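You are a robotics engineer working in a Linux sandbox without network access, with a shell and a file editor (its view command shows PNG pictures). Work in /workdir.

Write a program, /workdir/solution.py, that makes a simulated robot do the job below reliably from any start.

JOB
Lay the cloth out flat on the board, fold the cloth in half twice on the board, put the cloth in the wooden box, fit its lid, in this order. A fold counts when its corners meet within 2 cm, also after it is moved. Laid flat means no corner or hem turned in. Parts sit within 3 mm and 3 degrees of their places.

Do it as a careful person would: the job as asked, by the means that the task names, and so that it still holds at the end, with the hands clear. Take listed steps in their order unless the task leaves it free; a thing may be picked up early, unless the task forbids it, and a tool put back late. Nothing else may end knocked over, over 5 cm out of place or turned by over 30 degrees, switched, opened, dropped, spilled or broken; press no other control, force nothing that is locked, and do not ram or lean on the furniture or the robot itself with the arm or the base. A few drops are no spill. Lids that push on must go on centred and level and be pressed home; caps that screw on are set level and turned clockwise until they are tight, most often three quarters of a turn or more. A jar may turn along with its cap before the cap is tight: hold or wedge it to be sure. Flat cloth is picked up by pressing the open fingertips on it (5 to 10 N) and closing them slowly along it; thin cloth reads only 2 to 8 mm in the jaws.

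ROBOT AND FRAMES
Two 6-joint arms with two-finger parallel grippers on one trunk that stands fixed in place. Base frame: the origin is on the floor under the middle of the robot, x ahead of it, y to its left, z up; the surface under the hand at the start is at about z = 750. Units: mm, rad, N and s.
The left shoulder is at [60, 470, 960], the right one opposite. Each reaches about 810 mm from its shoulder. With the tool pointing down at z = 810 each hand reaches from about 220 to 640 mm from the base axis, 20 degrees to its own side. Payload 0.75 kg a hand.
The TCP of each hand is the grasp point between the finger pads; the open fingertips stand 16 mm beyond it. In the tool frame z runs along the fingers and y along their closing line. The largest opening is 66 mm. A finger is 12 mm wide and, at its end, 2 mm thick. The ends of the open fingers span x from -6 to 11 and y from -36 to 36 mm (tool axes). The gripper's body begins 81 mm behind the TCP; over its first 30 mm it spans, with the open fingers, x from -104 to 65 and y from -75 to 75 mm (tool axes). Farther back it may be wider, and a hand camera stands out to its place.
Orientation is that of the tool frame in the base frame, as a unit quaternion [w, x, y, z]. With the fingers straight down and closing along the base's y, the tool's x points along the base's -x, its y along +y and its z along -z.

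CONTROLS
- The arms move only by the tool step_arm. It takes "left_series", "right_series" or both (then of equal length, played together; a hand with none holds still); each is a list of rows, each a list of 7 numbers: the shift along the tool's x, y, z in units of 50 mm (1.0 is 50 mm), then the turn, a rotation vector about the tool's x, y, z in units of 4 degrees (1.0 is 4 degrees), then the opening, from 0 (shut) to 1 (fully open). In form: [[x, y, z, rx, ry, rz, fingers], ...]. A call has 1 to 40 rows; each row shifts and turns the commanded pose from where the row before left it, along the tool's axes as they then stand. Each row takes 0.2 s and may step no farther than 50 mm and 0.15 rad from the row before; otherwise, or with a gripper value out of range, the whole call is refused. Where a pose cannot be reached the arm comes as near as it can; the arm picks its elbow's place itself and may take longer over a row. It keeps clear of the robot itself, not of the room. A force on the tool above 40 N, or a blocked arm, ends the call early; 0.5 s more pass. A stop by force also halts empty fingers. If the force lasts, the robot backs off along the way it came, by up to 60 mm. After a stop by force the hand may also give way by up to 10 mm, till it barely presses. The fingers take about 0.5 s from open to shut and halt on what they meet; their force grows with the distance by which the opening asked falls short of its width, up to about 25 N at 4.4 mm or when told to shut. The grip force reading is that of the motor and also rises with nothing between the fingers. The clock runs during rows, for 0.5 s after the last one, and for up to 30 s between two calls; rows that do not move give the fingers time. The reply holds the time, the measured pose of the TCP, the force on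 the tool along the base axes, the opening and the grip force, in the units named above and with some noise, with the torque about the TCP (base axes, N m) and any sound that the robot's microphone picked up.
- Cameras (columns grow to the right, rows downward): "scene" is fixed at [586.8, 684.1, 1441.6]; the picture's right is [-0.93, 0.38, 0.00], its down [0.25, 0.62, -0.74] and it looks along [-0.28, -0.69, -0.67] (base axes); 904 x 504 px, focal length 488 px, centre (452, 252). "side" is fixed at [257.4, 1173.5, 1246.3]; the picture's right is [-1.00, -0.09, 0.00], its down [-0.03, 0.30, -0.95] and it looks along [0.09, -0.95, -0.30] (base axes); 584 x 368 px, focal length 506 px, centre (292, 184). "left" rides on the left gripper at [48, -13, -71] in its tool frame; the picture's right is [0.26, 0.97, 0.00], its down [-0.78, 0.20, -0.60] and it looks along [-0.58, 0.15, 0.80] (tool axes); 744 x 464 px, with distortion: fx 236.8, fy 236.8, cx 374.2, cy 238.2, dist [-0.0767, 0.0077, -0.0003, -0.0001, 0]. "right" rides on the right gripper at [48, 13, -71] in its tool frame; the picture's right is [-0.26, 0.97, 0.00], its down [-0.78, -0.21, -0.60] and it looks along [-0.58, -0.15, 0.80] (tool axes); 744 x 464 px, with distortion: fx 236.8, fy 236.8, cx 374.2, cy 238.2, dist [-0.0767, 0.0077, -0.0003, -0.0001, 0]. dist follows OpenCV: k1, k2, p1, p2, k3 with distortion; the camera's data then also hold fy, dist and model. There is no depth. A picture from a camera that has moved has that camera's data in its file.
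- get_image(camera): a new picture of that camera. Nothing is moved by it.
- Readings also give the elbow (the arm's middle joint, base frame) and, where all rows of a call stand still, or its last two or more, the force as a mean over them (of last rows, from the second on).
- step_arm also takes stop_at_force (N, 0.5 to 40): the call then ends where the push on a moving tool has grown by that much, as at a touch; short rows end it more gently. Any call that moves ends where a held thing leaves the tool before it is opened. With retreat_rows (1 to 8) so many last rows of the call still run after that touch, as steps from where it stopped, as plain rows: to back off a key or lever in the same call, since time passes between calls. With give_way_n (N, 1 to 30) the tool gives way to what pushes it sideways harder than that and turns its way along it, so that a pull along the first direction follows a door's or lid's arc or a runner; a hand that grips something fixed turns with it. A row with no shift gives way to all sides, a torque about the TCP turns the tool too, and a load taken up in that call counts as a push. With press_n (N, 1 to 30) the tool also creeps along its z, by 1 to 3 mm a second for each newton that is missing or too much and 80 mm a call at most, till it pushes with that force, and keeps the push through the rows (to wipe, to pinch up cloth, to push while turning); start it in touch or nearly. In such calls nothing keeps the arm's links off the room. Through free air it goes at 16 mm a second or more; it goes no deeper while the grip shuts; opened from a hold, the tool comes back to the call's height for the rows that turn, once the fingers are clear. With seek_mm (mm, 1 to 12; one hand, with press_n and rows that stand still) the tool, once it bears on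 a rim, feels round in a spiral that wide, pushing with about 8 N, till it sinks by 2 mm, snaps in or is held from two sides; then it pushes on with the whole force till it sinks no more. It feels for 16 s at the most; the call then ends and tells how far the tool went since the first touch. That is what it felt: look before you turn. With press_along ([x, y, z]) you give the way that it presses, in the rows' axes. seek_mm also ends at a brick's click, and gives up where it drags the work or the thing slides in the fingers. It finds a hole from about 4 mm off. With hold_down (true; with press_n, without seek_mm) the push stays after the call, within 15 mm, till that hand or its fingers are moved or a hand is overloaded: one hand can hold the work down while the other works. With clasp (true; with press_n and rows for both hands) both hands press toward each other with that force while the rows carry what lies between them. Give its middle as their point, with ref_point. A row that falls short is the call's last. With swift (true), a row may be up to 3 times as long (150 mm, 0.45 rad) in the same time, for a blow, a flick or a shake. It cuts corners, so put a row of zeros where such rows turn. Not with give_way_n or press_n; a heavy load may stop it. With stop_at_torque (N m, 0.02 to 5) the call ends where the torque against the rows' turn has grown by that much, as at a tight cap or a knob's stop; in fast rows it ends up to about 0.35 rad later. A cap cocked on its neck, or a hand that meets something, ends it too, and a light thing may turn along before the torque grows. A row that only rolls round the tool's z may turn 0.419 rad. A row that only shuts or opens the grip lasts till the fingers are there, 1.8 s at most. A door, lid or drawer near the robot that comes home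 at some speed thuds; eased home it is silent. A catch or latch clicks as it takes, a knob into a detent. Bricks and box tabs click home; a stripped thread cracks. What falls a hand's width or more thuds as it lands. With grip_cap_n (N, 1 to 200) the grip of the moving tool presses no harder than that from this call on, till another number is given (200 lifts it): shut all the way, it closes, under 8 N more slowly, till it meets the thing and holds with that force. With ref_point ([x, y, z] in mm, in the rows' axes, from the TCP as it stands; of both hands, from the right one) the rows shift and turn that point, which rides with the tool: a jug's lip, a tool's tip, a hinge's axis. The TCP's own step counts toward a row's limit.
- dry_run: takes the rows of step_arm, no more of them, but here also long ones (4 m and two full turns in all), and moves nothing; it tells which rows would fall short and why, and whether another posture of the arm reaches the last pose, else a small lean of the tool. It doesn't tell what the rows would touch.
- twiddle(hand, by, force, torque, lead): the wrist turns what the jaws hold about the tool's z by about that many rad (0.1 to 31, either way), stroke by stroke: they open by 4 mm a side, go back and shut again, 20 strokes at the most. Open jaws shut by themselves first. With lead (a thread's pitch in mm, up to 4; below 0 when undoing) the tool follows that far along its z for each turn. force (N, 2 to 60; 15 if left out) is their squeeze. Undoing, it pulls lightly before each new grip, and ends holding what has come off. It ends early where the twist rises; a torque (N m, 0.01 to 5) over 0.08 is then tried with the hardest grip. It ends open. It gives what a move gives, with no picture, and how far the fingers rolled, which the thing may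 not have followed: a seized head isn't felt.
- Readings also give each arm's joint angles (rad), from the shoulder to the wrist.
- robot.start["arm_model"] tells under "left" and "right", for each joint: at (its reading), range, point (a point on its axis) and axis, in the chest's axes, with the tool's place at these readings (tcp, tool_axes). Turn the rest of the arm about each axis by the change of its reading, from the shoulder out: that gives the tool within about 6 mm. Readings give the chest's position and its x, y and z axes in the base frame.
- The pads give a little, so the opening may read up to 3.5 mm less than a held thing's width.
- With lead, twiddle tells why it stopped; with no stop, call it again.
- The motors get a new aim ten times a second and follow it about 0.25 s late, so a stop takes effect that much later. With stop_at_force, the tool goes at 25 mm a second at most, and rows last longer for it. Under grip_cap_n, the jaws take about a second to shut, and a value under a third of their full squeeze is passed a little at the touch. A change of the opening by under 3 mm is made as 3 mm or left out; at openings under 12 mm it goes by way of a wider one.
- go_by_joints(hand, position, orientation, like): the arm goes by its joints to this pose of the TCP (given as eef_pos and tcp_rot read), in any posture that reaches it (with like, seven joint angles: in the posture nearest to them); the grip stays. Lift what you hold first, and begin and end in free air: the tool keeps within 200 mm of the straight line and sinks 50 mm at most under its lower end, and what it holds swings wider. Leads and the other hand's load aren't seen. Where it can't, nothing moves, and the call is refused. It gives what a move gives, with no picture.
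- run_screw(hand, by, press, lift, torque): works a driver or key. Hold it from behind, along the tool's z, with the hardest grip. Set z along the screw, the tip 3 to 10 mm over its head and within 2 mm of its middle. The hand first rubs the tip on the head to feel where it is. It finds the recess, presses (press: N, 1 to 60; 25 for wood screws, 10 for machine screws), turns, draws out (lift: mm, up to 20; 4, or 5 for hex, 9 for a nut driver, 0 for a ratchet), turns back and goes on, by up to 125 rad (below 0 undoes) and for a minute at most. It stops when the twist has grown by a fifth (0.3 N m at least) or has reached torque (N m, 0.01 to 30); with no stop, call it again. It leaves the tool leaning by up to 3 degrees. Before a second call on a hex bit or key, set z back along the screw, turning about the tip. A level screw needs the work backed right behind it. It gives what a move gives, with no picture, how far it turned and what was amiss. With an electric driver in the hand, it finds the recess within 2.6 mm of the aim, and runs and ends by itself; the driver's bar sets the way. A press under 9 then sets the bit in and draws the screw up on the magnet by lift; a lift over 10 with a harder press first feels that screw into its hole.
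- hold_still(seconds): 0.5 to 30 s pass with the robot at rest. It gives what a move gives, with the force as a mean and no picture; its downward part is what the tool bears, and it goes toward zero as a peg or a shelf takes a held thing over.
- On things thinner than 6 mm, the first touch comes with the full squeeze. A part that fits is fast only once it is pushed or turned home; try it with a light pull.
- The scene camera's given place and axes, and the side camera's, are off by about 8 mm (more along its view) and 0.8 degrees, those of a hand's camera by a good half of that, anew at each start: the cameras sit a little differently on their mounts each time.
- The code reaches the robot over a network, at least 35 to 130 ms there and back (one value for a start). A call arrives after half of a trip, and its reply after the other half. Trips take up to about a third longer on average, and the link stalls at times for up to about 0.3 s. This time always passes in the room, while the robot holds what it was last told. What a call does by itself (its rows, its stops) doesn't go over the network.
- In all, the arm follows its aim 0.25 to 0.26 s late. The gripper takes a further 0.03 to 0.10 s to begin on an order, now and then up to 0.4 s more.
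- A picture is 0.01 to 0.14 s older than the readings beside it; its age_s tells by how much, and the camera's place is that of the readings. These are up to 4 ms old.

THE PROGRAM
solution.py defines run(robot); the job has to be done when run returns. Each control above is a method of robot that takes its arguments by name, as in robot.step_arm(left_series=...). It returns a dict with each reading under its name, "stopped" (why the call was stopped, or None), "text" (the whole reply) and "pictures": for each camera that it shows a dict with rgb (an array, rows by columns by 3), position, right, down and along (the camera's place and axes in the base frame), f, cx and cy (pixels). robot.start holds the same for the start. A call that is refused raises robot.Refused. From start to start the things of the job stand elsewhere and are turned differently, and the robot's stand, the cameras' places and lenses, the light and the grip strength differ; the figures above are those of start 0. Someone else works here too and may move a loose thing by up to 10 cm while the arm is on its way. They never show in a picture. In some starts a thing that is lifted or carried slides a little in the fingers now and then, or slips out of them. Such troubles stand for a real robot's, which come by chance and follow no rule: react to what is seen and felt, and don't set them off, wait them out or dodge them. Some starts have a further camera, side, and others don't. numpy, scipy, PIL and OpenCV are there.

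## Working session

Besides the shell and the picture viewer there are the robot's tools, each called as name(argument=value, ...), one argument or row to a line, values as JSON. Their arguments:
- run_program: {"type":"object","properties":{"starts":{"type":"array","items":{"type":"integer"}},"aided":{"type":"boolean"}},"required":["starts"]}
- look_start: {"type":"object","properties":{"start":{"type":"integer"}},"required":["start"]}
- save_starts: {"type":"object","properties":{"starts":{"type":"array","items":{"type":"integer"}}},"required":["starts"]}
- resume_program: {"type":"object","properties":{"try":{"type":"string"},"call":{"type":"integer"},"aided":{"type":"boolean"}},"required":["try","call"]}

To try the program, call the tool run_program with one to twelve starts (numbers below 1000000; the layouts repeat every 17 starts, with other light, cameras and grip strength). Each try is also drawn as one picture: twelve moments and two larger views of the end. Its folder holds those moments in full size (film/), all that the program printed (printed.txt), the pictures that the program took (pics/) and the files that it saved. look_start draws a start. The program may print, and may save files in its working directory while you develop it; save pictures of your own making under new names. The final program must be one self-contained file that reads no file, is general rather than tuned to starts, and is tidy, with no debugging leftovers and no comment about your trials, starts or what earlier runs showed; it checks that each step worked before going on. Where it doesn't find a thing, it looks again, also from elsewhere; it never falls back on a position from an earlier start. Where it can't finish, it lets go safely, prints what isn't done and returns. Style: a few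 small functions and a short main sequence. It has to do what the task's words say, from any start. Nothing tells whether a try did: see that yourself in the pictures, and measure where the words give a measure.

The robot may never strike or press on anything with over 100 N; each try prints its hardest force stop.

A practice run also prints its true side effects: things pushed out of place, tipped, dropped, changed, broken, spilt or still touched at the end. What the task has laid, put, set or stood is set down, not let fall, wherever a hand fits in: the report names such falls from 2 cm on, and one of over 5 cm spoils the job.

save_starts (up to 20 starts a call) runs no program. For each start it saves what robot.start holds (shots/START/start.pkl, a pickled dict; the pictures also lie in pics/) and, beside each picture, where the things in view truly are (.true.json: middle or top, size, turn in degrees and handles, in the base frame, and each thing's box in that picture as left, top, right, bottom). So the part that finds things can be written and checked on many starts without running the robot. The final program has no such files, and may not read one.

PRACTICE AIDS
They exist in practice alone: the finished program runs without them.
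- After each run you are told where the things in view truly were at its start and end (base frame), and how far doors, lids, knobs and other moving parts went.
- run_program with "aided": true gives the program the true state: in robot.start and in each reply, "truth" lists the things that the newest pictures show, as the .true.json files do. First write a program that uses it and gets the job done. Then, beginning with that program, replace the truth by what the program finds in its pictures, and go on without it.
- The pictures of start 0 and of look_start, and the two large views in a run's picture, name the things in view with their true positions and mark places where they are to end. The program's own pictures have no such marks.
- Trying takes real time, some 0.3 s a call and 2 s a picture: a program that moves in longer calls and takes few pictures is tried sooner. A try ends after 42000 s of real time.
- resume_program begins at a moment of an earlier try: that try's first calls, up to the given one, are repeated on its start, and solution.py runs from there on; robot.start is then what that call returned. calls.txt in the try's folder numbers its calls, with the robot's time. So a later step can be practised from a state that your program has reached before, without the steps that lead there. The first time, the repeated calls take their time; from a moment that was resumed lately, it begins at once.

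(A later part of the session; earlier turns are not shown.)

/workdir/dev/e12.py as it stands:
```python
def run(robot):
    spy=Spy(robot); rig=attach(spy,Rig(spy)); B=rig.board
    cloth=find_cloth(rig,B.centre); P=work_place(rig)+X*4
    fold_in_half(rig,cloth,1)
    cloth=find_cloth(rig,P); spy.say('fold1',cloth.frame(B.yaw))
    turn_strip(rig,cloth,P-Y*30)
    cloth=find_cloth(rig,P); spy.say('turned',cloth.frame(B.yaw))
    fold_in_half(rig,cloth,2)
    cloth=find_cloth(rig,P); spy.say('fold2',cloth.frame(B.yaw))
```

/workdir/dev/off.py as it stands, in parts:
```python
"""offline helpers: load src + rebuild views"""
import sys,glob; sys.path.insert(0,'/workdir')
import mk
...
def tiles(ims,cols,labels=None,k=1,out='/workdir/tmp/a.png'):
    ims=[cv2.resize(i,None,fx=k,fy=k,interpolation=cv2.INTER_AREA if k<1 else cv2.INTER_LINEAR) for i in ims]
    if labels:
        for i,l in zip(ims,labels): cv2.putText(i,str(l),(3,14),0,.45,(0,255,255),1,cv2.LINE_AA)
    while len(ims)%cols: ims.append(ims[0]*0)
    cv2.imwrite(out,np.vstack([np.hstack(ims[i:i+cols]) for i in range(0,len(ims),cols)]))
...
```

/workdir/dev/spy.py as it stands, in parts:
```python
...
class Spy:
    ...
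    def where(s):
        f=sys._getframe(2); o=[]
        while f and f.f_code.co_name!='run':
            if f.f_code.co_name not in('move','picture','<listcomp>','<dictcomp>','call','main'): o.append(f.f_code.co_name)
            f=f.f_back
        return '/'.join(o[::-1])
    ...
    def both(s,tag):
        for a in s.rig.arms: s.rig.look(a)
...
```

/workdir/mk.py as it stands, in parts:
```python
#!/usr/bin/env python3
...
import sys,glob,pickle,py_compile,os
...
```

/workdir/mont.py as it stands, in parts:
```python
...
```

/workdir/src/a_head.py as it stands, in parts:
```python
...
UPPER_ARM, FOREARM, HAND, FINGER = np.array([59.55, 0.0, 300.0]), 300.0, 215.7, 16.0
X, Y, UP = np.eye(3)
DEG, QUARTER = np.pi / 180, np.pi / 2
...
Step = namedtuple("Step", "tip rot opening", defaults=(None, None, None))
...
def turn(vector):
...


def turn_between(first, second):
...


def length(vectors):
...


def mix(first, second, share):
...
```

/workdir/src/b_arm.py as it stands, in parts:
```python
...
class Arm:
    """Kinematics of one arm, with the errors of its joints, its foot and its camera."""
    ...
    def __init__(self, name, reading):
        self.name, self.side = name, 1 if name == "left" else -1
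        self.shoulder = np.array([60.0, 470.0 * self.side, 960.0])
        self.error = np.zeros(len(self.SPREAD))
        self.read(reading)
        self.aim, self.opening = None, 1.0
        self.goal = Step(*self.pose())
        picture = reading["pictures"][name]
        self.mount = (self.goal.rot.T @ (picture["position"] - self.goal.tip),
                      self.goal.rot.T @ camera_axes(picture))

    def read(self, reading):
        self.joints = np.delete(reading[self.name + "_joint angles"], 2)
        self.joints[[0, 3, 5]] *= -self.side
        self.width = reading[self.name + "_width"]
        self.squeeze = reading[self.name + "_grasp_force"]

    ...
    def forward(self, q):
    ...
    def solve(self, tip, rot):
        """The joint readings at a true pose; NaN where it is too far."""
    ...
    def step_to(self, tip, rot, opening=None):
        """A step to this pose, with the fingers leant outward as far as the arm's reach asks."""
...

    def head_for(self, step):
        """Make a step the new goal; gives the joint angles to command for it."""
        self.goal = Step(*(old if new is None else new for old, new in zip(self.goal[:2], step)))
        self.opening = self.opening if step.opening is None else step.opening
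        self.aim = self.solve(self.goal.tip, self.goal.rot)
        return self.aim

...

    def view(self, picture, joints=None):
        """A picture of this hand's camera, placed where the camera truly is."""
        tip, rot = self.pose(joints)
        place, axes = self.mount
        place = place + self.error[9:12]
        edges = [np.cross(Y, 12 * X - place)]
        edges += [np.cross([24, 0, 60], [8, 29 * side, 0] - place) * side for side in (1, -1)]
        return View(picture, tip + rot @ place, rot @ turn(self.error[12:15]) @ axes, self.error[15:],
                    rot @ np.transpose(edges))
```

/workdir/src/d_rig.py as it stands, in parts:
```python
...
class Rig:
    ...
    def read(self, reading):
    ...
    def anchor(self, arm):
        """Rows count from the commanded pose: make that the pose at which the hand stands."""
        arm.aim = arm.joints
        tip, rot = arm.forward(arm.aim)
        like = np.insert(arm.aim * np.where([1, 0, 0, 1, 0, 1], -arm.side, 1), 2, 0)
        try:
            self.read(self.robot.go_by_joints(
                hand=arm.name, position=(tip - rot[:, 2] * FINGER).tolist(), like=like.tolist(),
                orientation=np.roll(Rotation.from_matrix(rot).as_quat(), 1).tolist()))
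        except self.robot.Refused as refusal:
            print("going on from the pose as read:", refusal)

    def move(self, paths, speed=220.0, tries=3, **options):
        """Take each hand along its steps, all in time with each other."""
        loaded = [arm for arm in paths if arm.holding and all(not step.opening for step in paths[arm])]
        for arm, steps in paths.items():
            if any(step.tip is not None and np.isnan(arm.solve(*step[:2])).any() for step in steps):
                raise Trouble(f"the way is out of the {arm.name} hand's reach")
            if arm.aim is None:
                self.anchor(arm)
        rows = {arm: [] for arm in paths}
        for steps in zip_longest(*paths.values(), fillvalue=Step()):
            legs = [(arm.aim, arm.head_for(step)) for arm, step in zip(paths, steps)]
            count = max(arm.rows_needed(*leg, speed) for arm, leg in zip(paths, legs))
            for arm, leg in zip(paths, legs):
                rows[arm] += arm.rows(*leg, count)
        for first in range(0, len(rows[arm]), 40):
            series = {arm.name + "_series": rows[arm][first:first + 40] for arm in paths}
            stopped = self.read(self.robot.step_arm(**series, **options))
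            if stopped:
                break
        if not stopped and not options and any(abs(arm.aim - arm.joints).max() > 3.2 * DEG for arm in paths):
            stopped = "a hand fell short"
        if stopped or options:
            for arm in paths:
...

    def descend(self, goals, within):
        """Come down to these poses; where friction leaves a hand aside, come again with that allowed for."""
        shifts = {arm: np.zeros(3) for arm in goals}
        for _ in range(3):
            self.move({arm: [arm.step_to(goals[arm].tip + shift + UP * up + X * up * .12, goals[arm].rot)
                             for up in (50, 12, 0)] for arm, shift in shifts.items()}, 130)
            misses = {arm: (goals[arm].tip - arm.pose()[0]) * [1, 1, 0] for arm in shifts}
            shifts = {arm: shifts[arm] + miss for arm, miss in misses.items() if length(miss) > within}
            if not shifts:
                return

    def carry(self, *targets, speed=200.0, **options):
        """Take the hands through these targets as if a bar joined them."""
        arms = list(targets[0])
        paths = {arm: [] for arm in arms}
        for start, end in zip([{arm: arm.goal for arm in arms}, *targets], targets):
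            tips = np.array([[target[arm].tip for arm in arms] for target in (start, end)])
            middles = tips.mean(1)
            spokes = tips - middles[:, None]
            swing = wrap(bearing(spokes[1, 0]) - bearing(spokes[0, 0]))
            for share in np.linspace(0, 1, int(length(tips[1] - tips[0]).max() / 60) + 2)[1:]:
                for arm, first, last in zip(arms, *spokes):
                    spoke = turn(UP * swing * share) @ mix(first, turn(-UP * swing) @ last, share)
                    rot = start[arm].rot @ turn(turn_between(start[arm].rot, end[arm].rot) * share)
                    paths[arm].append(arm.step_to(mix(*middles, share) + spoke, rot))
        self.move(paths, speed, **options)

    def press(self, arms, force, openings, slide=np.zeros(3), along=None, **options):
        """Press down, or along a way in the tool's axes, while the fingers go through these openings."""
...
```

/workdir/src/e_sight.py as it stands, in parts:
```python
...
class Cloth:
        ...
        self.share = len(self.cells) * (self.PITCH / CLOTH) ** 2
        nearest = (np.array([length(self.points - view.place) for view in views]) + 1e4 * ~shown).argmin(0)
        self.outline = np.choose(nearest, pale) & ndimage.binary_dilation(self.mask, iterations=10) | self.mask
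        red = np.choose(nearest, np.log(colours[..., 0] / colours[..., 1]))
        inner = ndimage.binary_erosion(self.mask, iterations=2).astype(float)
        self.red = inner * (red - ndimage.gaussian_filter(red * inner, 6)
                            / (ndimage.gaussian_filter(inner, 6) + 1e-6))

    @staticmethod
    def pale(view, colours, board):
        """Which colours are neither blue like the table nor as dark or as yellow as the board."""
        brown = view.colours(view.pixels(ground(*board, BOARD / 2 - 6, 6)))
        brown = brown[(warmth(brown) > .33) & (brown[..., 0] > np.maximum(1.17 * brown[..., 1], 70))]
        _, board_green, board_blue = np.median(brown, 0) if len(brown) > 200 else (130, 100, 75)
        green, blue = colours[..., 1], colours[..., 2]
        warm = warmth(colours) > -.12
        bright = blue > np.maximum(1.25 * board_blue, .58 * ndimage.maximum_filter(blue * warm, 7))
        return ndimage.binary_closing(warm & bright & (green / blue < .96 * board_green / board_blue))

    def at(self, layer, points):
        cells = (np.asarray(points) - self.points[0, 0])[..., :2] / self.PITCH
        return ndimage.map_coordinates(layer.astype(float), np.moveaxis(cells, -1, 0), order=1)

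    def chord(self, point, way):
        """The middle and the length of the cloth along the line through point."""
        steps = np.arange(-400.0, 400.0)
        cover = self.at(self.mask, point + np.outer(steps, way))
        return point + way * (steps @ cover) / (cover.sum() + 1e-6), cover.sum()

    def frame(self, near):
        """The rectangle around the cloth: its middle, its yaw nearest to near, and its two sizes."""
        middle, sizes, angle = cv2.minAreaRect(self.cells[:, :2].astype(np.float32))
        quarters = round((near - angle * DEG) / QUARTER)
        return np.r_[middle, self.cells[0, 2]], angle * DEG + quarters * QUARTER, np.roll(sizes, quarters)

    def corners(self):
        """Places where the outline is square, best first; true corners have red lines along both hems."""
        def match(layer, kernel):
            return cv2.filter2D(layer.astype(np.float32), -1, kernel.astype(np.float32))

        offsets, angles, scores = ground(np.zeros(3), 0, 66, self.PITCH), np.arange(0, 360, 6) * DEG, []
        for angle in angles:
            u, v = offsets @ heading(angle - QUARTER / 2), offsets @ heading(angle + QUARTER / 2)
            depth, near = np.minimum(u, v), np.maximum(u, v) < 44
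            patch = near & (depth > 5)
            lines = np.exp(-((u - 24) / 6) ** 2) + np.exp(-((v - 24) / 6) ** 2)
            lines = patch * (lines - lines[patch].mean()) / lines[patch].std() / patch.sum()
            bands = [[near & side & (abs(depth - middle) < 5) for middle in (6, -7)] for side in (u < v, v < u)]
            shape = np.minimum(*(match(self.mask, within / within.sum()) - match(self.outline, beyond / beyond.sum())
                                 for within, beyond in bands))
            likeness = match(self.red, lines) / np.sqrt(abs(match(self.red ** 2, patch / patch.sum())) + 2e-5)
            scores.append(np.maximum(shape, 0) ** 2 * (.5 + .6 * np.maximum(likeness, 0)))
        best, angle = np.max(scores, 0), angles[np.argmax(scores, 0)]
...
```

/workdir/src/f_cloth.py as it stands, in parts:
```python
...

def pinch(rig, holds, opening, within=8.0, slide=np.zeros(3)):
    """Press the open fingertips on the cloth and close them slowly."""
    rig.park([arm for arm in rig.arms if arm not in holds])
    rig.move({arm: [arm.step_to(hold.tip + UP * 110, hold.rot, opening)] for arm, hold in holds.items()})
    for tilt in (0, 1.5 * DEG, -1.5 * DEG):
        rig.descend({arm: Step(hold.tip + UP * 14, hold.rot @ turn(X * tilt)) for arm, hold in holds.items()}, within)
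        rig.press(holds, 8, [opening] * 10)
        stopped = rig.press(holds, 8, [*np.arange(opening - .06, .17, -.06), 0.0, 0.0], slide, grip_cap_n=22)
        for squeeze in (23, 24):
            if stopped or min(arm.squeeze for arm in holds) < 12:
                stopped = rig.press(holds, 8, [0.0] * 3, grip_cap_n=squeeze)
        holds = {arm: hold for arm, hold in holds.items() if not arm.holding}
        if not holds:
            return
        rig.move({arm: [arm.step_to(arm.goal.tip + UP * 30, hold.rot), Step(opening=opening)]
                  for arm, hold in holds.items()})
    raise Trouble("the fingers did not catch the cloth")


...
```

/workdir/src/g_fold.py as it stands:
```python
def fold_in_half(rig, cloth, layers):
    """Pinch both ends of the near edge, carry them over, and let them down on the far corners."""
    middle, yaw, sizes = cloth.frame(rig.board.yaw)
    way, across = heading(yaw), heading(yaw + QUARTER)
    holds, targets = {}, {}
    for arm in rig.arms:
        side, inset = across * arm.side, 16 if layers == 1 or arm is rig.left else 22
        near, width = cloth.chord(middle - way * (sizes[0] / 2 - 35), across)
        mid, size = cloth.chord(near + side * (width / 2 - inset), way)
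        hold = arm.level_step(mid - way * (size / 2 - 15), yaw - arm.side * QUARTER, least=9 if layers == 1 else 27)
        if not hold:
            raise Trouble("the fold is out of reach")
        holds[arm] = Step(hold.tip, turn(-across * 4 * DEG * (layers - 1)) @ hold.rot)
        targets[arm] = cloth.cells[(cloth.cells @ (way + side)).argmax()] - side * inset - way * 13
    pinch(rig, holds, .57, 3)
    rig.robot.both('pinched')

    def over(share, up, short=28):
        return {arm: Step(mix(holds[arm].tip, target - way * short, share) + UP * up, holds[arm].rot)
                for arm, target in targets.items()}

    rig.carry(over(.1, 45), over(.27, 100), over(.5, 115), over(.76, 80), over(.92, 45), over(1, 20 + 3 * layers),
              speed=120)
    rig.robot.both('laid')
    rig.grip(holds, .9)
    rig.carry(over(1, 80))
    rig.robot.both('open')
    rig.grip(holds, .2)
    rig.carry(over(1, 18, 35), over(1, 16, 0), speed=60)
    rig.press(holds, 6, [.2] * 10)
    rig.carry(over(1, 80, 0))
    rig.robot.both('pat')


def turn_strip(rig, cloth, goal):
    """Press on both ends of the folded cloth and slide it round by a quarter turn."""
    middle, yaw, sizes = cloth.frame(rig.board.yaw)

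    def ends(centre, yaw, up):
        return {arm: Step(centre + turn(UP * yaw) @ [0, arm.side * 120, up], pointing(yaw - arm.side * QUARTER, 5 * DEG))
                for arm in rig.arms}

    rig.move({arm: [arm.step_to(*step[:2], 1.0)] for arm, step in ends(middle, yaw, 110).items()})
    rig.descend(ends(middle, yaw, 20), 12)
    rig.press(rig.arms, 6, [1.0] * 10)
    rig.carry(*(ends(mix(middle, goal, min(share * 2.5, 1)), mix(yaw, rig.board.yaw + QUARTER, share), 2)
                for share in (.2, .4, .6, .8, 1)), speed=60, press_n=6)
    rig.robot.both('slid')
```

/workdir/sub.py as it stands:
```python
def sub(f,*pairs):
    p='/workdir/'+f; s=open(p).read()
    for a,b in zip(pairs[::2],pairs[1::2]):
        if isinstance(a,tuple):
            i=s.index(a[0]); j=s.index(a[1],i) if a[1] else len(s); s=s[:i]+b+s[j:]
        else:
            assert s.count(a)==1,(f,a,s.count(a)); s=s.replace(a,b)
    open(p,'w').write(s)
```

run_program(
  starts=[0,1,2,3,5],
  aided=true,
)

```text
start 0: the program ran to its end; ended at 151 s after 105 calls; force stops 0; side effects: none; picture: runs/030_start0/film.png
truly, at the start (base frame, mm): cloth middle [456.0, 279.0, 765.0], its own corners [[426.0, 346.0, 745.0], [372.0, 281.0, 751.0], [552.0, 269.0, 745.0], [464.0, 349.0, 746.0]], 23% lying open; board top [398.0, -69.0, 750.0], turned -91.0 degrees; cloth box top [301.0, -417.0, 750.0], turned -91.0 degrees; wooden lid middle [562.0, -417.0, 766.0], turned -73.0 degrees; wooden box middle [301.0, -417.0, 767.0], turned -91.0 degrees
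truly, at the end (base frame, mm): cloth middle [456.0, 279.0, 765.0], its own corners [[426.0, 346.0, 745.0], [372.0, 281.0, 751.0], [552.0, 269.0, 745.0], [464.0, 349.0, 746.0]], 23% lying open; board top [398.0, -69.0, 750.0], turned -91.0 degrees; cloth box top [301.0, -417.0, 750.0], turned -91.0 degrees; wooden lid middle [562.0, -417.0, 766.0], turned -73.0 degrees; wooden box middle [301.0, -417.0, 767.0], turned -91.0 degrees; sage jar middle [760.0, -232.0, 791.0], turned -89.0 degrees; laurel jar middle [770.0, -107.0, 782.0], turned -91.0 degrees; cassia jar middle [777.0, -320.0, 799.0], turned -110.0 degrees; benzoin jar middle [786.0, -8.0, 799.0], turned -74.0 degrees; juniper jar middle [780.0, 77.0, 791.0], turned -103.0 degrees; orris jar middle [775.0, -419.0, 782.0], turned -103.0 degrees

start 1: the program ran to its end; ended at 144 s after 102 calls; force stops 0; side effects: none; picture: runs/030_start1/film.png
truly, at the start (base frame, mm): cloth middle [465.0, 190.0, 755.0], its own corners [[426.0, 253.0, 739.0], [370.0, 185.0, 748.0], [577.0, 173.0, 739.0], [466.0, 266.0, 740.0]], 26% lying open; board top [434.0, -149.0, 744.0], turned -91.0 degrees; cloth box top [337.0, -497.0, 744.0], turned -91.0 degrees; wooden lid middle [604.0, -496.0, 760.0], turned 99.0 degrees; wooden box middle [337.0, -497.0, 760.0], turned -91.0 degrees
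truly, at the end (base frame, mm): cloth middle [465.0, 190.0, 755.0], its own corners [[426.0, 253.0, 739.0], [370.0, 185.0, 748.0], [577.0, 173.0, 739.0], [466.0, 266.0, 740.0]], 26% lying open; board top [434.0, -149.0, 744.0], turned -91.0 degrees; cloth box top [337.0, -497.0, 744.0], turned -91.0 degrees; wooden lid middle [604.0, -496.0, 760.0], turned 99.0 degrees; wooden box middle [337.0, -497.0, 760.0], turned -91.0 degrees; laurel jar middle [806.0, -187.0, 776.0], turned -92.0 degrees; sage jar middle [795.0, -312.0, 785.0], turned -89.0 degrees; clove jar middle [806.0, 193.0, 793.0], turned -96.0 degrees; benzoin jar middle [822.0, -88.0, 793.0], turned -74.0 degrees; myrrh jar middle [803.0, 99.0, 776.0], turned -111.0 degrees

start 2: the program ran to its end; ended at 155 s after 102 calls; force stops 0; side effects: none; picture: runs/030_start2/film.png
truly, at the start (base frame, mm): cloth middle [427.0, 351.0, 755.0], its own corners [[405.0, 417.0, 734.0], [342.0, 364.0, 741.0], [535.0, 308.0, 734.0], [442.0, 409.0, 734.0]], 22% lying open; board top [421.0, -32.0, 739.0], turned -91.0 degrees; cloth box top [324.0, -381.0, 739.0], turned -91.0 degrees; wooden lid middle [600.0, -383.0, 755.0], turned -117.0 degrees; wooden box middle [324.0, -381.0, 755.0], turned -91.0 degrees
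truly, at the end (base frame, mm): cloth middle [427.0, 351.0, 755.0], its own corners [[405.0, 417.0, 734.0], [342.0, 364.0, 741.0], [535.0, 308.0, 734.0], [442.0, 409.0, 734.0]], 22% lying open; board top [421.0, -32.0, 739.0], turned -91.0 degrees; cloth box top [324.0, -381.0, 739.0], turned -91.0 degrees; wooden lid middle [600.0, -383.0, 755.0], turned -117.0 degrees; wooden box middle [324.0, -381.0, 755.0], turned -91.0 degrees; sage jar middle [782.0, -195.0, 780.0], turned -89.0 degrees; cassia jar middle [800.0, -283.0, 788.0], turned -110.0 degrees; laurel jar middle [793.0, -69.0, 771.0], turned -91.0 degrees; orris jar middle [798.0, -381.0, 771.0], turned -103.0 degrees; benzoin jar middle [809.0, 29.0, 788.0], turned -74.0 degrees; vetiver jar middle [797.0, -477.0, 780.0], turned -112.0 degrees

start 3: the program ran to its end; ended at 144 s after 102 calls; force stops 0; side effects: none; picture: runs/030_start3/film.png
truly, at the start (base frame, mm): cloth middle [487.0, 199.0, 766.0], its own corners [[453.0, 255.0, 745.0], [396.0, 208.0, 755.0], [607.0, 171.0, 745.0], [484.0, 267.0, 747.0]], 25% lying open; board top [454.0, -141.0, 750.0], turned -91.0 degrees; cloth box top [360.0, -490.0, 750.0], turned -91.0 degrees; wooden lid middle [607.0, -522.0, 766.0], turned 91.0 degrees; wooden box middle [360.0, -490.0, 767.0], turned -91.0 degrees
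truly, at the end (base frame, mm): cloth middle [487.0, 199.0, 766.0], its own corners [[453.0, 255.0, 745.0], [396.0, 208.0, 755.0], [607.0, 171.0, 745.0], [484.0, 267.0, 747.0]], 25% lying open; board top [454.0, -141.0, 750.0], turned -91.0 degrees; cloth box top [360.0, -490.0, 750.0], turned -91.0 degrees; wooden lid middle [607.0, -522.0, 766.0], turned 91.0 degrees; wooden box middle [360.0, -490.0, 767.0], turned -91.0 degrees; clove jar middle [822.0, 205.0, 799.0], turned -96.0 degrees; myrrh jar middle [821.0, 110.0, 782.0], turned -110.0 degrees; sage jar middle [817.0, -301.0, 791.0], turned -88.0 degrees; laurel jar middle [826.0, -175.0, 782.0], turned -91.0 degrees; sandal jar middle [841.0, 290.0, 791.0], turned -90.0 degrees; juniper jar middle [834.0, 9.0, 791.0], turned -102.0 degrees; benzoin jar middle [841.0, -77.0, 799.0], turned -73.0 degrees; cassia jar middle [835.0, -388.0, 799.0], turned -110.0 degrees

start 5: the program ran to its end; ended at 149 s after 102 calls; force stops 0; side effects: none; picture: runs/030_start5/film.png
truly, at the start (base frame, mm): cloth middle [425.0, 282.0, 755.0], its own corners [[371.0, 321.0, 740.0], [341.0, 250.0, 742.0], [534.0, 302.0, 740.0], [398.0, 356.0, 741.0]], 24% lying open; board top [431.0, -74.0, 745.0], turned -85.0 degrees; cloth box top [370.0, -430.0, 745.0], turned -85.0 degrees; wooden lid middle [656.0, -426.0, 761.0], turned 100.0 degrees; wooden box middle [370.0, -430.0, 761.0], turned -85.0 degrees
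truly, at the end (base frame, mm): cloth middle [425.0, 282.0, 755.0], its own corners [[371.0, 321.0, 740.0], [341.0, 250.0, 742.0], [534.0, 302.0, 740.0], [398.0, 356.0, 741.0]], 24% lying open; board top [431.0, -74.0, 745.0], turned -85.0 degrees; wooden lid middle [656.0, -426.0, 761.0], turned 100.0 degrees; wooden box middle [370.0, -430.0, 761.0], turned -85.0 degrees; myrrh jar middle [773.0, 211.0, 777.0], turned -105.0 degrees; clove jar middle [765.0, 305.0, 794.0], turned -90.0 degrees; sage jar middle [807.0, -199.0, 786.0], turned -83.0 degrees; juniper jar middle [796.0, 111.0, 786.0], turned -97.0 degrees; laurel jar middle [805.0, -73.0, 777.0], turned -86.0 degrees; cassia jar middle [834.0, -284.0, 794.0], turned -104.0 degrees; sandal jar middle [776.0, 392.0, 786.0], turned -85.0 degrees; benzoin jar middle [810.0, 27.0, 794.0], turned -68.0 degrees
```

```bash
cd /workdir && cat > tmp/fr.py <<'EOF'
exec(open('/workdir/dev/off.py').read())
ims=[]
for s in (0,1,3):
  D=pickle.load(open(f'/workdir/runs/030_start{s}/fr.pkl','rb'))
  for j in range(6):
    im=np.full((300,330,3),255,np.uint8); cv2.line(im,(165,0),(165,300),(0,0,0)); 
    for y in range(-2,3): cv2.line(im,(0,150+y*70),(330,150+y*70),(200,200,200) if y else (0,0,0))
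    for x in range(-4,5): cv2.line(im,(165+x*35,145),(165+x*35,155),(0,0,0))
    for d in D:
        x=np.clip((d['aim']-d['q0'])[j]/DEG,-4.5,4.5); y=(d['aim']-d['q'])[j]/DEG
        cv2.circle(im,(int(165+x*35),int(150-y*70)),2,(255,0,0) if d['arm']=='left' else (0,0,255),-1 if d['j'] else 1)
    ims.append(im)
  print(np.abs([(d['q2']-d['q'])/DEG for d in D if d['j']==2]).max(0).round(2).tolist())
tiles(ims,6)
EOF
python3 tmp/fr.py
```

```text
Traceback (most recent call last):
  File "/workdir/tmp/fr.py", line 4, in <module>
    D=pickle.load(open(f'/workdir/runs/030_start{s}/fr.pkl','rb'))
      ^^^^^^
NameError: name 'pickle' is not defined. Did you forget to import 'pickle'?
```

View /workdir/tmp/a.png

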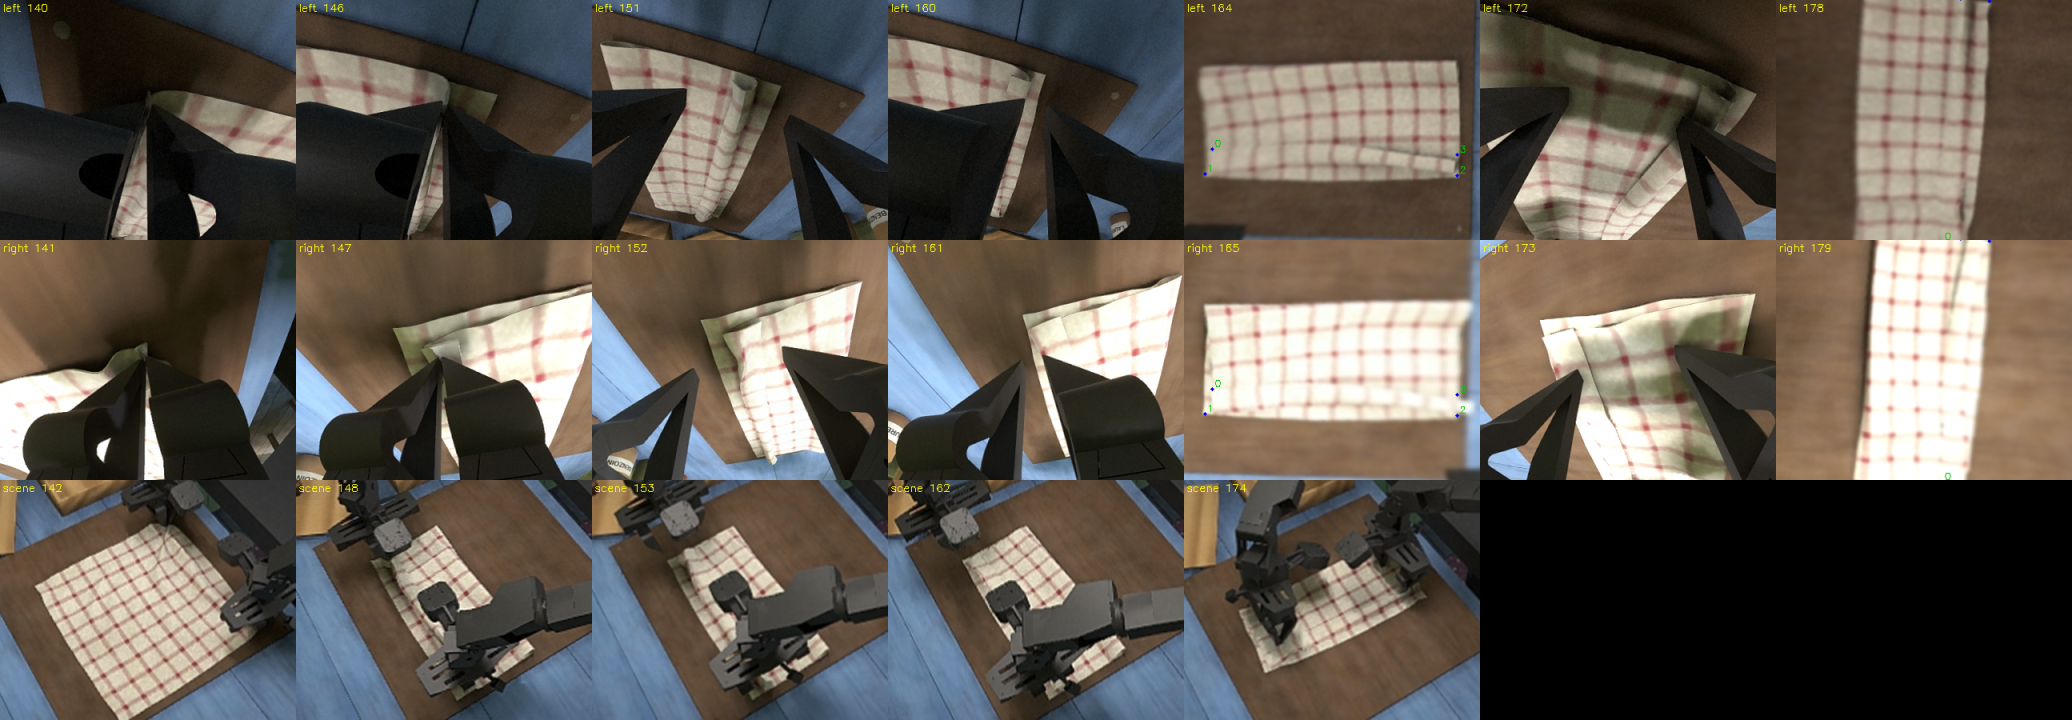

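```bash
cd /workdir && sed -i 's/^import sys,glob;/import sys,glob,pickle;/' dev/off.py && python3 tmp/fr.py
```

```text
[0.06, 0.11, 0.23, 0.23, 0.29, 0.11]
[0.11, 0.11, 0.23, 0.11, 0.17, 0.11]
[0.11, 0.29, 0.4, 0.23, 0.23, 0.11]
```

View /workdir/tmp/a.png

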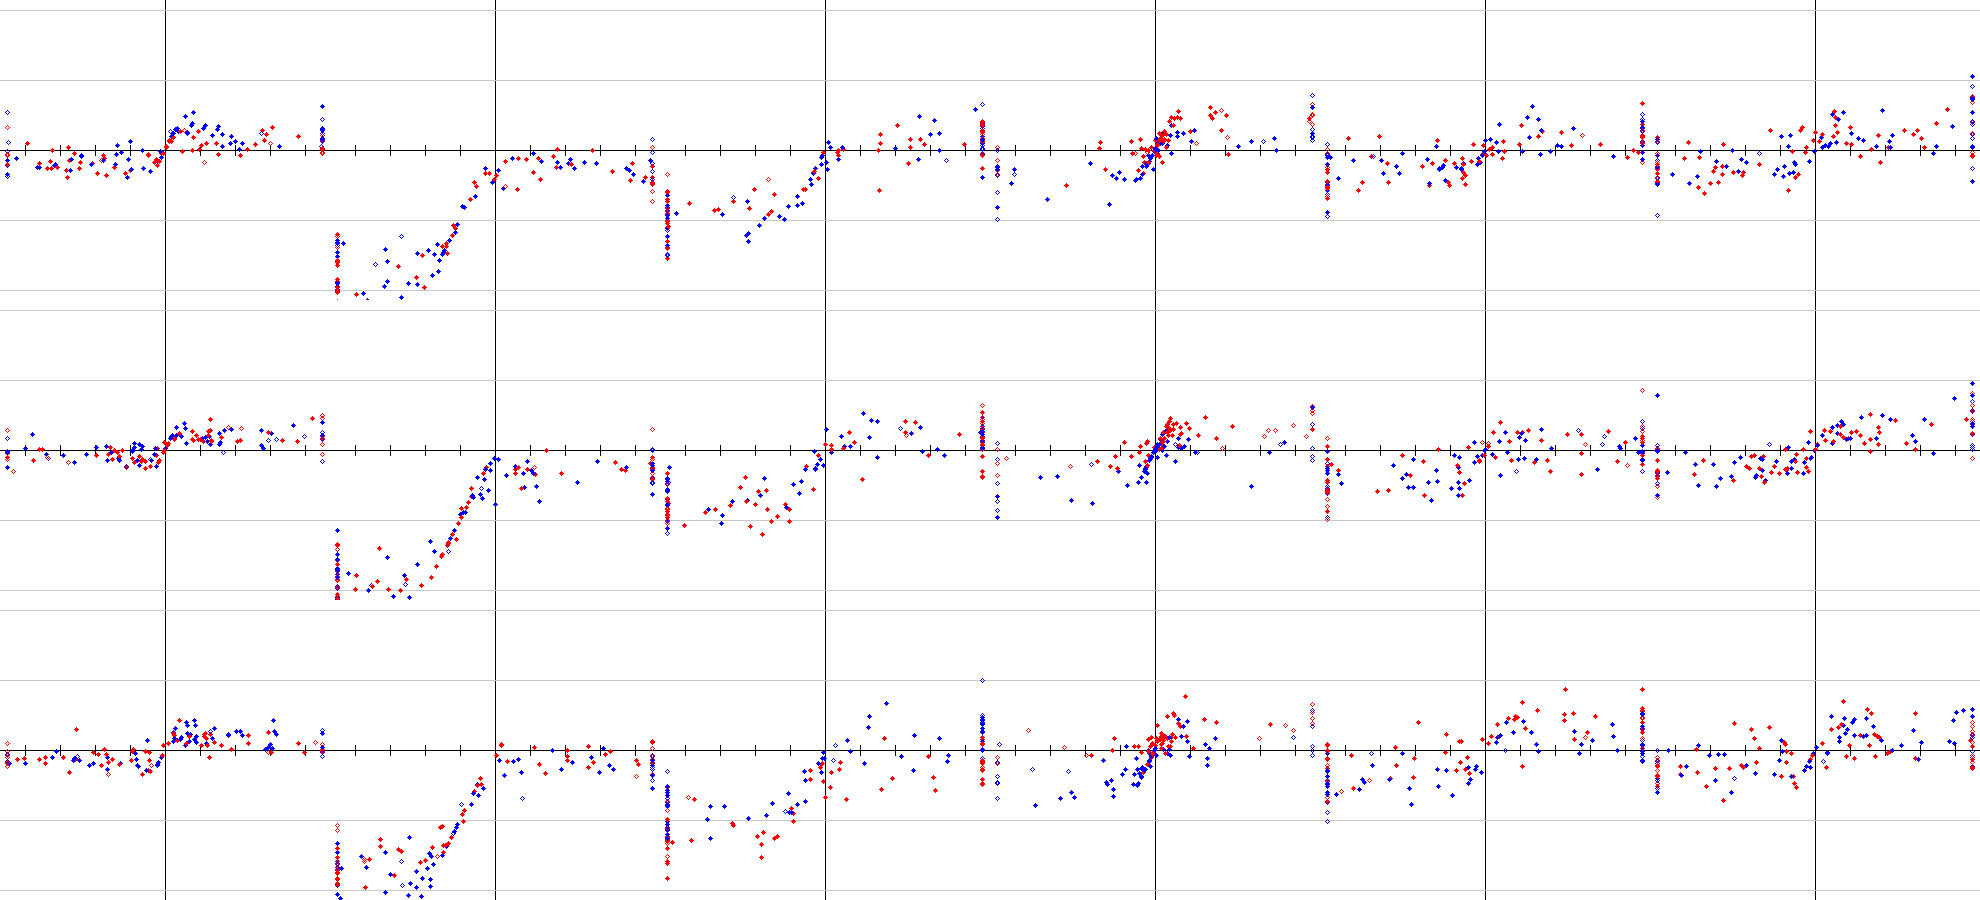

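```bash
cd /workdir && cat > tmp/fr2.py <<'EOF'
exec(open('/workdir/dev/off.py').read())
np.set_printoptions(precision=2)
A={n:Arm.__new__(Arm) for n in('left','right')}
for n,a in A.items(): a.side=1 if n=='left' else -1; a.shoulder=np.array([60.,470*a.side,960])
D=[]
for s in (0,1,2,3,5):
  for n in A: D+=[dict(d,s=s) for d in pickle.load(open(f'/workdir/runs/030_start{s}/fr.pkl','rb')) if d['arm']==n]
q,q0,aim=(np.array([d[k] for d in D]) for k in('q','q0','aim')); lag=(aim-q)/DEG; mv=(q-q0)/DEG
reach=np.array([length((A[d['arm']].forward(d['q'])[0]-A[d['arm']].shoulder)[:2]) for d in D])
res=np.full(lag.shape,np.nan)
for j in range(6):
  for sg in (1,-1):
    m=mv[:,j]*sg>.4; F=np.c_[np.ones(len(D)),q[:,1],np.sin(q[:,1]+q[:,2])-1][m]; c=np.linalg.lstsq(F,lag[m,j],rcond=None)[0]
    res[m,j]=lag[m,j]-F@c
    print(j,sg,m.sum(),'mean',lag[m,j].mean().round(2),'sd',lag[m,j].std().round(2),'fit',c,'sd',np.nanstd(res[m,j]).round(2),'per arm',np.array([np.nanmean(np.where(m,res[:,j],np.nan)[i*70:i*70+70]) for i in range(10)]))
print('autocorr',[round(np.nanmean(res[1:,j]*res[:-1,j])/np.nanvar(res[:,j]),2) for j in range(6)],[round(np.nanmean(res[5:,j]*res[:-5,j])/np.nanvar(res[:,j]),2) for j in range(6)])
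E=np.array([A[d['arm']].forward(d['q']+np.nan_to_num(r)*DEG)[0]-A[d['arm']].forward(d['q'])[0] for d,r in zip(D,res)]); print('tip sd',E.std(0), 'q1 range',q[:,1].min(),q[:,1].max())
for sp in (40,80,130,200): print(sp,E[[d['sp']==sp for d in D]].std(0))
print([round(np.mean(E[1:,k]*E[:-1,k])/E[:,k].var(),2) for k in range(3)])
EOF
python3 tmp/fr2.py
```

```text
0 1 290 mean 0.15 sd 0.15 fit [ 0.2  -0.15 -0.02] sd 0.15 per arm [ 0.07 -0.06  0.02  0.07 -0.09 -0.02  0.03 -0.07  0.03  0.  ]
0 -1 282 mean -0.11 sd 0.14 fit [-0.22  0.18 -0.34] sd 0.14 per arm [-0.   -0.05  0.07  0.02 -0.05 -0.05 -0.02  0.02 -0.02  0.09]
1 1 247 mean -0.28 sd 0.19 fit [ 0.06 -0.54  1.06] sd 0.18 per arm [ 0.02 -0.02 -0.07  0.03  0.   -0.08  0.02  0.11  0.06 -0.06]
1 -1 276 mean -1.75 sd 0.31 fit [-1.34 -1.33 -0.15] sd 0.18 per arm [ 0.01 -0.09 -0.03 -0.08 -0.03 -0.08  0.01  0.14  0.13 -0.02]
2 1 313 mean 0.13 sd 0.28 fit [-0.17  0.34 -1.42] sd 0.28 per arm [ 0.04 -0.    0.07  0.02  0.07  0.13  0.1  -0.34 -0.   -0.09]
2 -1 285 mean -0.9 sd 0.31 fit [-1.1   0.18 -1.35] sd 0.31 per arm [-0.17  0.03  0.2   0.03  0.01  0.16  0.04 -0.28  0.   -0.08]
3 1 194 mean 0.19 sd 0.26 fit [0.21 0.01 0.16] sd 0.26 per arm [ 0.02  0.16 -0.17  0.1  -0.18  0.21 -0.1   0.12 -0.03 -0.12]
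3 -1 174 mean -0.25 sd 0.3 fit [ 0.27 -0.62  2.44] sd 0.29 per arm [-0.2   0.1  -0.2   0.1   0.08  0.15 -0.18  0.14 -0.12  0.18]
4 1 297 mean 0.13 sd 0.24 fit [ 0.18 -0.03  0.34] sd 0.24 per arm [ 0.05 -0.   -0.12 -0.06 -0.04 -0.05 -0.01  0.27 -0.08  0.05]
4 -1 307 mean -0.35 sd 0.26 fit [ 0.02 -0.44  1.64] sd 0.26 per arm [ 0.04  0.02 -0.04 -0.04 -0.03 -0.13 -0.13  0.15  0.03  0.09]
5 1 290 mean 0.23 sd 0.29 fit [ 0.17  0.02 -0.49] sd 0.29 per arm [ 0.04 -0.01  0.11  0.05 -0.14  0.05 -0.01 -0.13  0.05  0.02]
5 -1 303 mean -0.19 sd 0.3 fit [-0.31  0.07 -0.86] sd 0.29 per arm [-0.03  0.   -0.02 -0.04  0.   -0.12 -0.04  0.03 -0.15  0.34]
autocorr [np.float64(0.25), np.float64(0.34), np.float64(0.45), np.float64(0.34), np.float64(0.46), np.float64(0.19)] [np.float64(0.04), np.float64(0.1), np.float64(0.13), np.float64(0.2), np.float64(0.08), np.float64(0.09)]
tip sd [0.96 0.98 1.05] q1 range -0.138 1.025
40 [0.92 0.84 1.02]
80 [0.79 0.87 0.92]
130 [1.04 0.97 1.11]
200 [1.08 1.25 1.11]
[np.float64(0.25), np.float64(0.21), np.float64(0.22)]
```

```bash
cd /workdir
python3 - <<'EOF'
from sub import sub
sub('src/b_arm.py',
('    def head_for','    def view'),'''    @staticmethod
    def lag(joints, motion):
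        """How far friction and weight keep the joints behind their aim in a motion."""
        forward = np.array([.15, -.1 - .5 * joints[1], .13, .2, .13, .2])
        backward = -np.array([.15, 1.34 + 1.3 * joints[1], .9, .2, .35, .2])
        return mix(backward, forward, np.clip(.5 + motion / (.3 * DEG), 0, 1)) * DEG

    def rows(self, aims):
        """The rows of step_arm that lead through these joint angles."""
        poses = [self.forward(aim) for aim in aims]
        return np.array([[*(b - a - (b_rot - a_rot)[:, 2] * FINGER) @ a_rot / 50,
                          *turn_between(a_rot, b_rot) / (4 * DEG), self.opening]
                         for (a, a_rot), (b, b_rot) in zip(poses, poses[1:])])

    def rows_needed(self, step, speed):
        if step.tip is None:
            return 1
        rows = self.rows(np.linspace(self.planned, self.solve(step.tip, step.rot), 7))
        return int(6 * max(length(rows[:, :3]).max() * 250 / speed, length(rows[:, 3:6]).max() / 1.9)) + 1

    def rows_to(self, step, count):
        """Make a step the new goal. Gives its rows, which take up the lag as early as they can."""
        opening, aims = self.opening, [self.aim] * (count + 1)
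        self.opening = opening if step.opening is None else step.opening
        if step.tip is not None:
            start, self.planned, self.goal = self.planned, self.solve(step.tip, step.rot), step
            lags = self.aim - start, self.lag(self.planned, self.planned - start)
            for ramp in range(1, count + 1):
                aims = np.linspace(start, self.planned, count + 1)
                aims += mix(*lags, np.minimum(np.arange(count + 1) / ramp, 1)[:, None])
                if (length(self.rows(aims)[:, :6].reshape(-1, 2, 3)) < (1, 2.14)).all():
                    break
        self.aim, rows = aims[-1], self.rows(aims)
        rows[:, 6] = np.linspace(opening, self.opening, count + 1)[1:]
        return rows.tolist()

''',
'self.aim, self.opening = None, 1.0','self.aim, self.opening = None, 1.0',
'''        self.width = reading''','''        self.planned = self.joints
        self.width = reading''',
'length(rows[:, 3:6]).max() / 1.9)) + 1','length(rows[:, 3:6]).max() / 1.9) + 1.6)')
sub('src/d_rig.py',
'arm.aim = arm.joints\n','arm.aim = arm.joints + arm.lag(arm.joints, 0)\n',
('            legs = [','        for first in'),'''            count = max(arm.rows_needed(step, speed) for arm, step in zip(paths, steps))
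            for arm, step in zip(paths, steps):
                rows[arm] += arm.rows_to(step, count)
''',
('    def descend','    def carry'),'')
sub('src/f_cloth.py',
'def pinch(rig, holds, opening, within=8.0, slide=np.zeros(3)):','def pinch(rig, holds, opening, slide=np.zeros(3)):',
'''        rig.descend({arm: Step(hold.tip + UP * 14, hold.rot @ turn(X * tilt)) for arm, hold in holds.items()}, within)
''','''        rig.move({arm: [Step(hold.tip + UP * up, hold.rot @ turn(X * tilt)) for up in (50, 20, 7)]
                  for arm, hold in holds.items()}, 130)
''')
sub('src/g_fold.py',
'pinch(rig, holds, .57, 3)','pinch(rig, holds, .57)',
'size / 2 - 15','size / 2 - 14',
('    def over','def turn_strip'),'''    def over(share, up, short=28):
        return {arm: Step(mix(holds[arm].tip, target - way * short, share) + UP * up, holds[arm].rot)
                for arm, target in targets.items()}

    low = 6 + 3 * layers
    rig.carry(over(.1, 45), over(.27, 100), over(.5, 110), over(.76, 75), over(.92, 38), over(1, low + 5), speed=120)
    rig.robot.both('laid')
    rig.move({arm: [arm.step_to(*over(1, low, short)[arm][:2], .5) for short in (12, -10)] for arm in holds}, 30)
    rig.robot.both('swept')
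    rig.press(holds, 6, [.5] * 6)
    rig.carry(over(1, 80, -10))
    rig.robot.both('pat')


''',
'''    rig.descend(ends(middle, yaw, 20), 12)
''','''    rig.carry(ends(middle, yaw, 16), speed=130)
''')
sub('dev/e12.py','X*4','X*12')
EOF
grep -n "rows_needed" -A6 src/b_arm.py | head -12; ./mk.py dev/e12.py 016_start2 127
```

```text
97:    def rows_needed(self, step, speed):
98-        if step.tip is None:
99-            return 1
100-        rows = self.rows(np.linspace(self.planned, self.solve(step.tip, step.rot), 7))
101-        return int(6 * max(length(rows[:, :3]).max() * 250 / speed, length(rows[:, 3:6]).max() / 1.9) + 1.6)
102-
103-    def rows_to(self, step, count):
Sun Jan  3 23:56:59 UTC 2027
```

resume_program(
  try="016_start2",
  call=127,
  aided=true,
)

```text
start 2: the program ran to its end; ended at 341 s after 82 calls; force stops 0; side effects: none; picture: runs/031_start2/film.png
truly, at the start (base frame, mm): cloth middle [427.0, 351.0, 755.0], its own corners [[405.0, 417.0, 734.0], [342.0, 364.0, 741.0], [535.0, 308.0, 734.0], [442.0, 409.0, 734.0]], 22% lying open; board top [421.0, -32.0, 739.0], turned -91.0 degrees; cloth box top [324.0, -381.0, 739.0], turned -91.0 degrees; wooden lid middle [600.0, -383.0, 755.0], turned -117.0 degrees; wooden box middle [324.0, -381.0, 755.0], turned -91.0 degrees
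truly, at the end (base frame, mm): cloth middle [516.0, -65.0, 746.0], its own corners [[586.0, 34.0, 753.0], [599.0, 9.0, 740.0], [436.0, -83.0, 746.0], [586.0, 23.0, 745.0]], 28% lying open; board top [421.0, -32.0, 739.0], turned -91.0 degrees; cloth box top [324.0, -381.0, 739.0], turned -91.0 degrees; wooden lid middle [600.0, -383.0, 755.0], turned -117.0 degrees; wooden box middle [324.0, -381.0, 755.0], turned -91.0 degrees
#141 t=251.9 real=28 pinched [(2.3, array([275., 131., 738.])), (2.3, array([ 279., -135.,  740.]))] [[282, -154, 741], [562, -146, 740], [556, 167, 740], [276, 146, 739]] open=0.94 top=755.0
#147 t=259.3 real=47 laid [(2.3, array([528., 145., 756.])), (2.3, array([ 528., -127.,  755.]))] [[532, -148, 758], [563, -146, 740], [555, 167, 740], [530, 161, 759]] open=0.46 top=773.0
#151 t=262.2 real=56 swept [(32.7, array([567., 151., 750.])), (33.1, array([ 570., -129.,  750.]))] [[549, -134, 744], [563, -149, 740], [555, 167, 740], [562, 161, 758]] open=0.49 top=762.0
#158 t=267.5 real=72 pat [(32.7, array([569., 151., 822.])), (33.1, array([ 569., -132.,  815.]))] [[566, -131, 765], [566, -146, 740], [556, 167, 740], [564, 161, 757]] open=0.5 top=765.0
#161 t=270.7 real=75 fold1 (array([502.5,   8.6, 739. ]), 0.049958397013986154, array([165.6, 317.6])) [[566, -131, 765], [566, -146, 740], [556, 167, 740], [564, 161, 757]] open=0.5 top=765.0
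#170 t=286.5 real=123 slid [(66.1, array([307., -32., 736.])), (65.7, array([549., -38., 747.]))] [[578, 30, 762], [589, 12, 740], [270, 28, 740], [278, 35, 758]] open=0.51 top=762.0
#175 t=293.1 real=135 turned (array([426.7, -36.5, 739. ]), -0.05400145005575463, array([319.9, 163. ])) [[578, 30, 762], [589, 12, 740], [271, 29, 740], [277, 36, 757]] open=0.52 top=762.0
going on from the pose as read: it found no way there; nothing moved
#188 t=319.5 real=192 pinched [(10.3, array([292.,  11., 740.])), (2.3, array([283., -84., 744.]))] [[566, 30, 762], [576, 11, 740], [293, 22, 740], [287, 38, 755]] open=0.47 top=762.0
going on from the pose as read: it found no way there; nothing moved
#193 t=326.4 real=214 laid [(9.9, array([531.,  -2., 759.])), (2.3, array([530., -94., 744.]))] [[570, 34, 761], [580, 16, 740], [408, -56, 749], [527, 27, 774]] open=0.27 top=777.0
#197 t=330.0 real=230 swept [(33.1, array([581.,   9., 754.])), (33.1, array([ 575., -106.,  744.]))] [[578, 32, 759], [592, 14, 740], [431, -81, 746], [579, 27, 751]] open=0.29 top=771.0
#204 t=337.1 real=259 pat [(33.1, array([580.,  11., 816.])), (33.4, array([ 576., -104.,  821.]))] [[586, 34, 753], [599, 9, 740], [436, -83, 746], [586, 23, 745]] open=0.28 top=773.0
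#207 t=340.4 real=262 fold2 (array([524.9, -57.8, 739. ]), 0.15935165862922032, array([170.6, 170.5])) [[586, 34, 753], [599, 9, 740], [436, -83, 746], [586, 23, 745]] open=0.28 top=773.0
```

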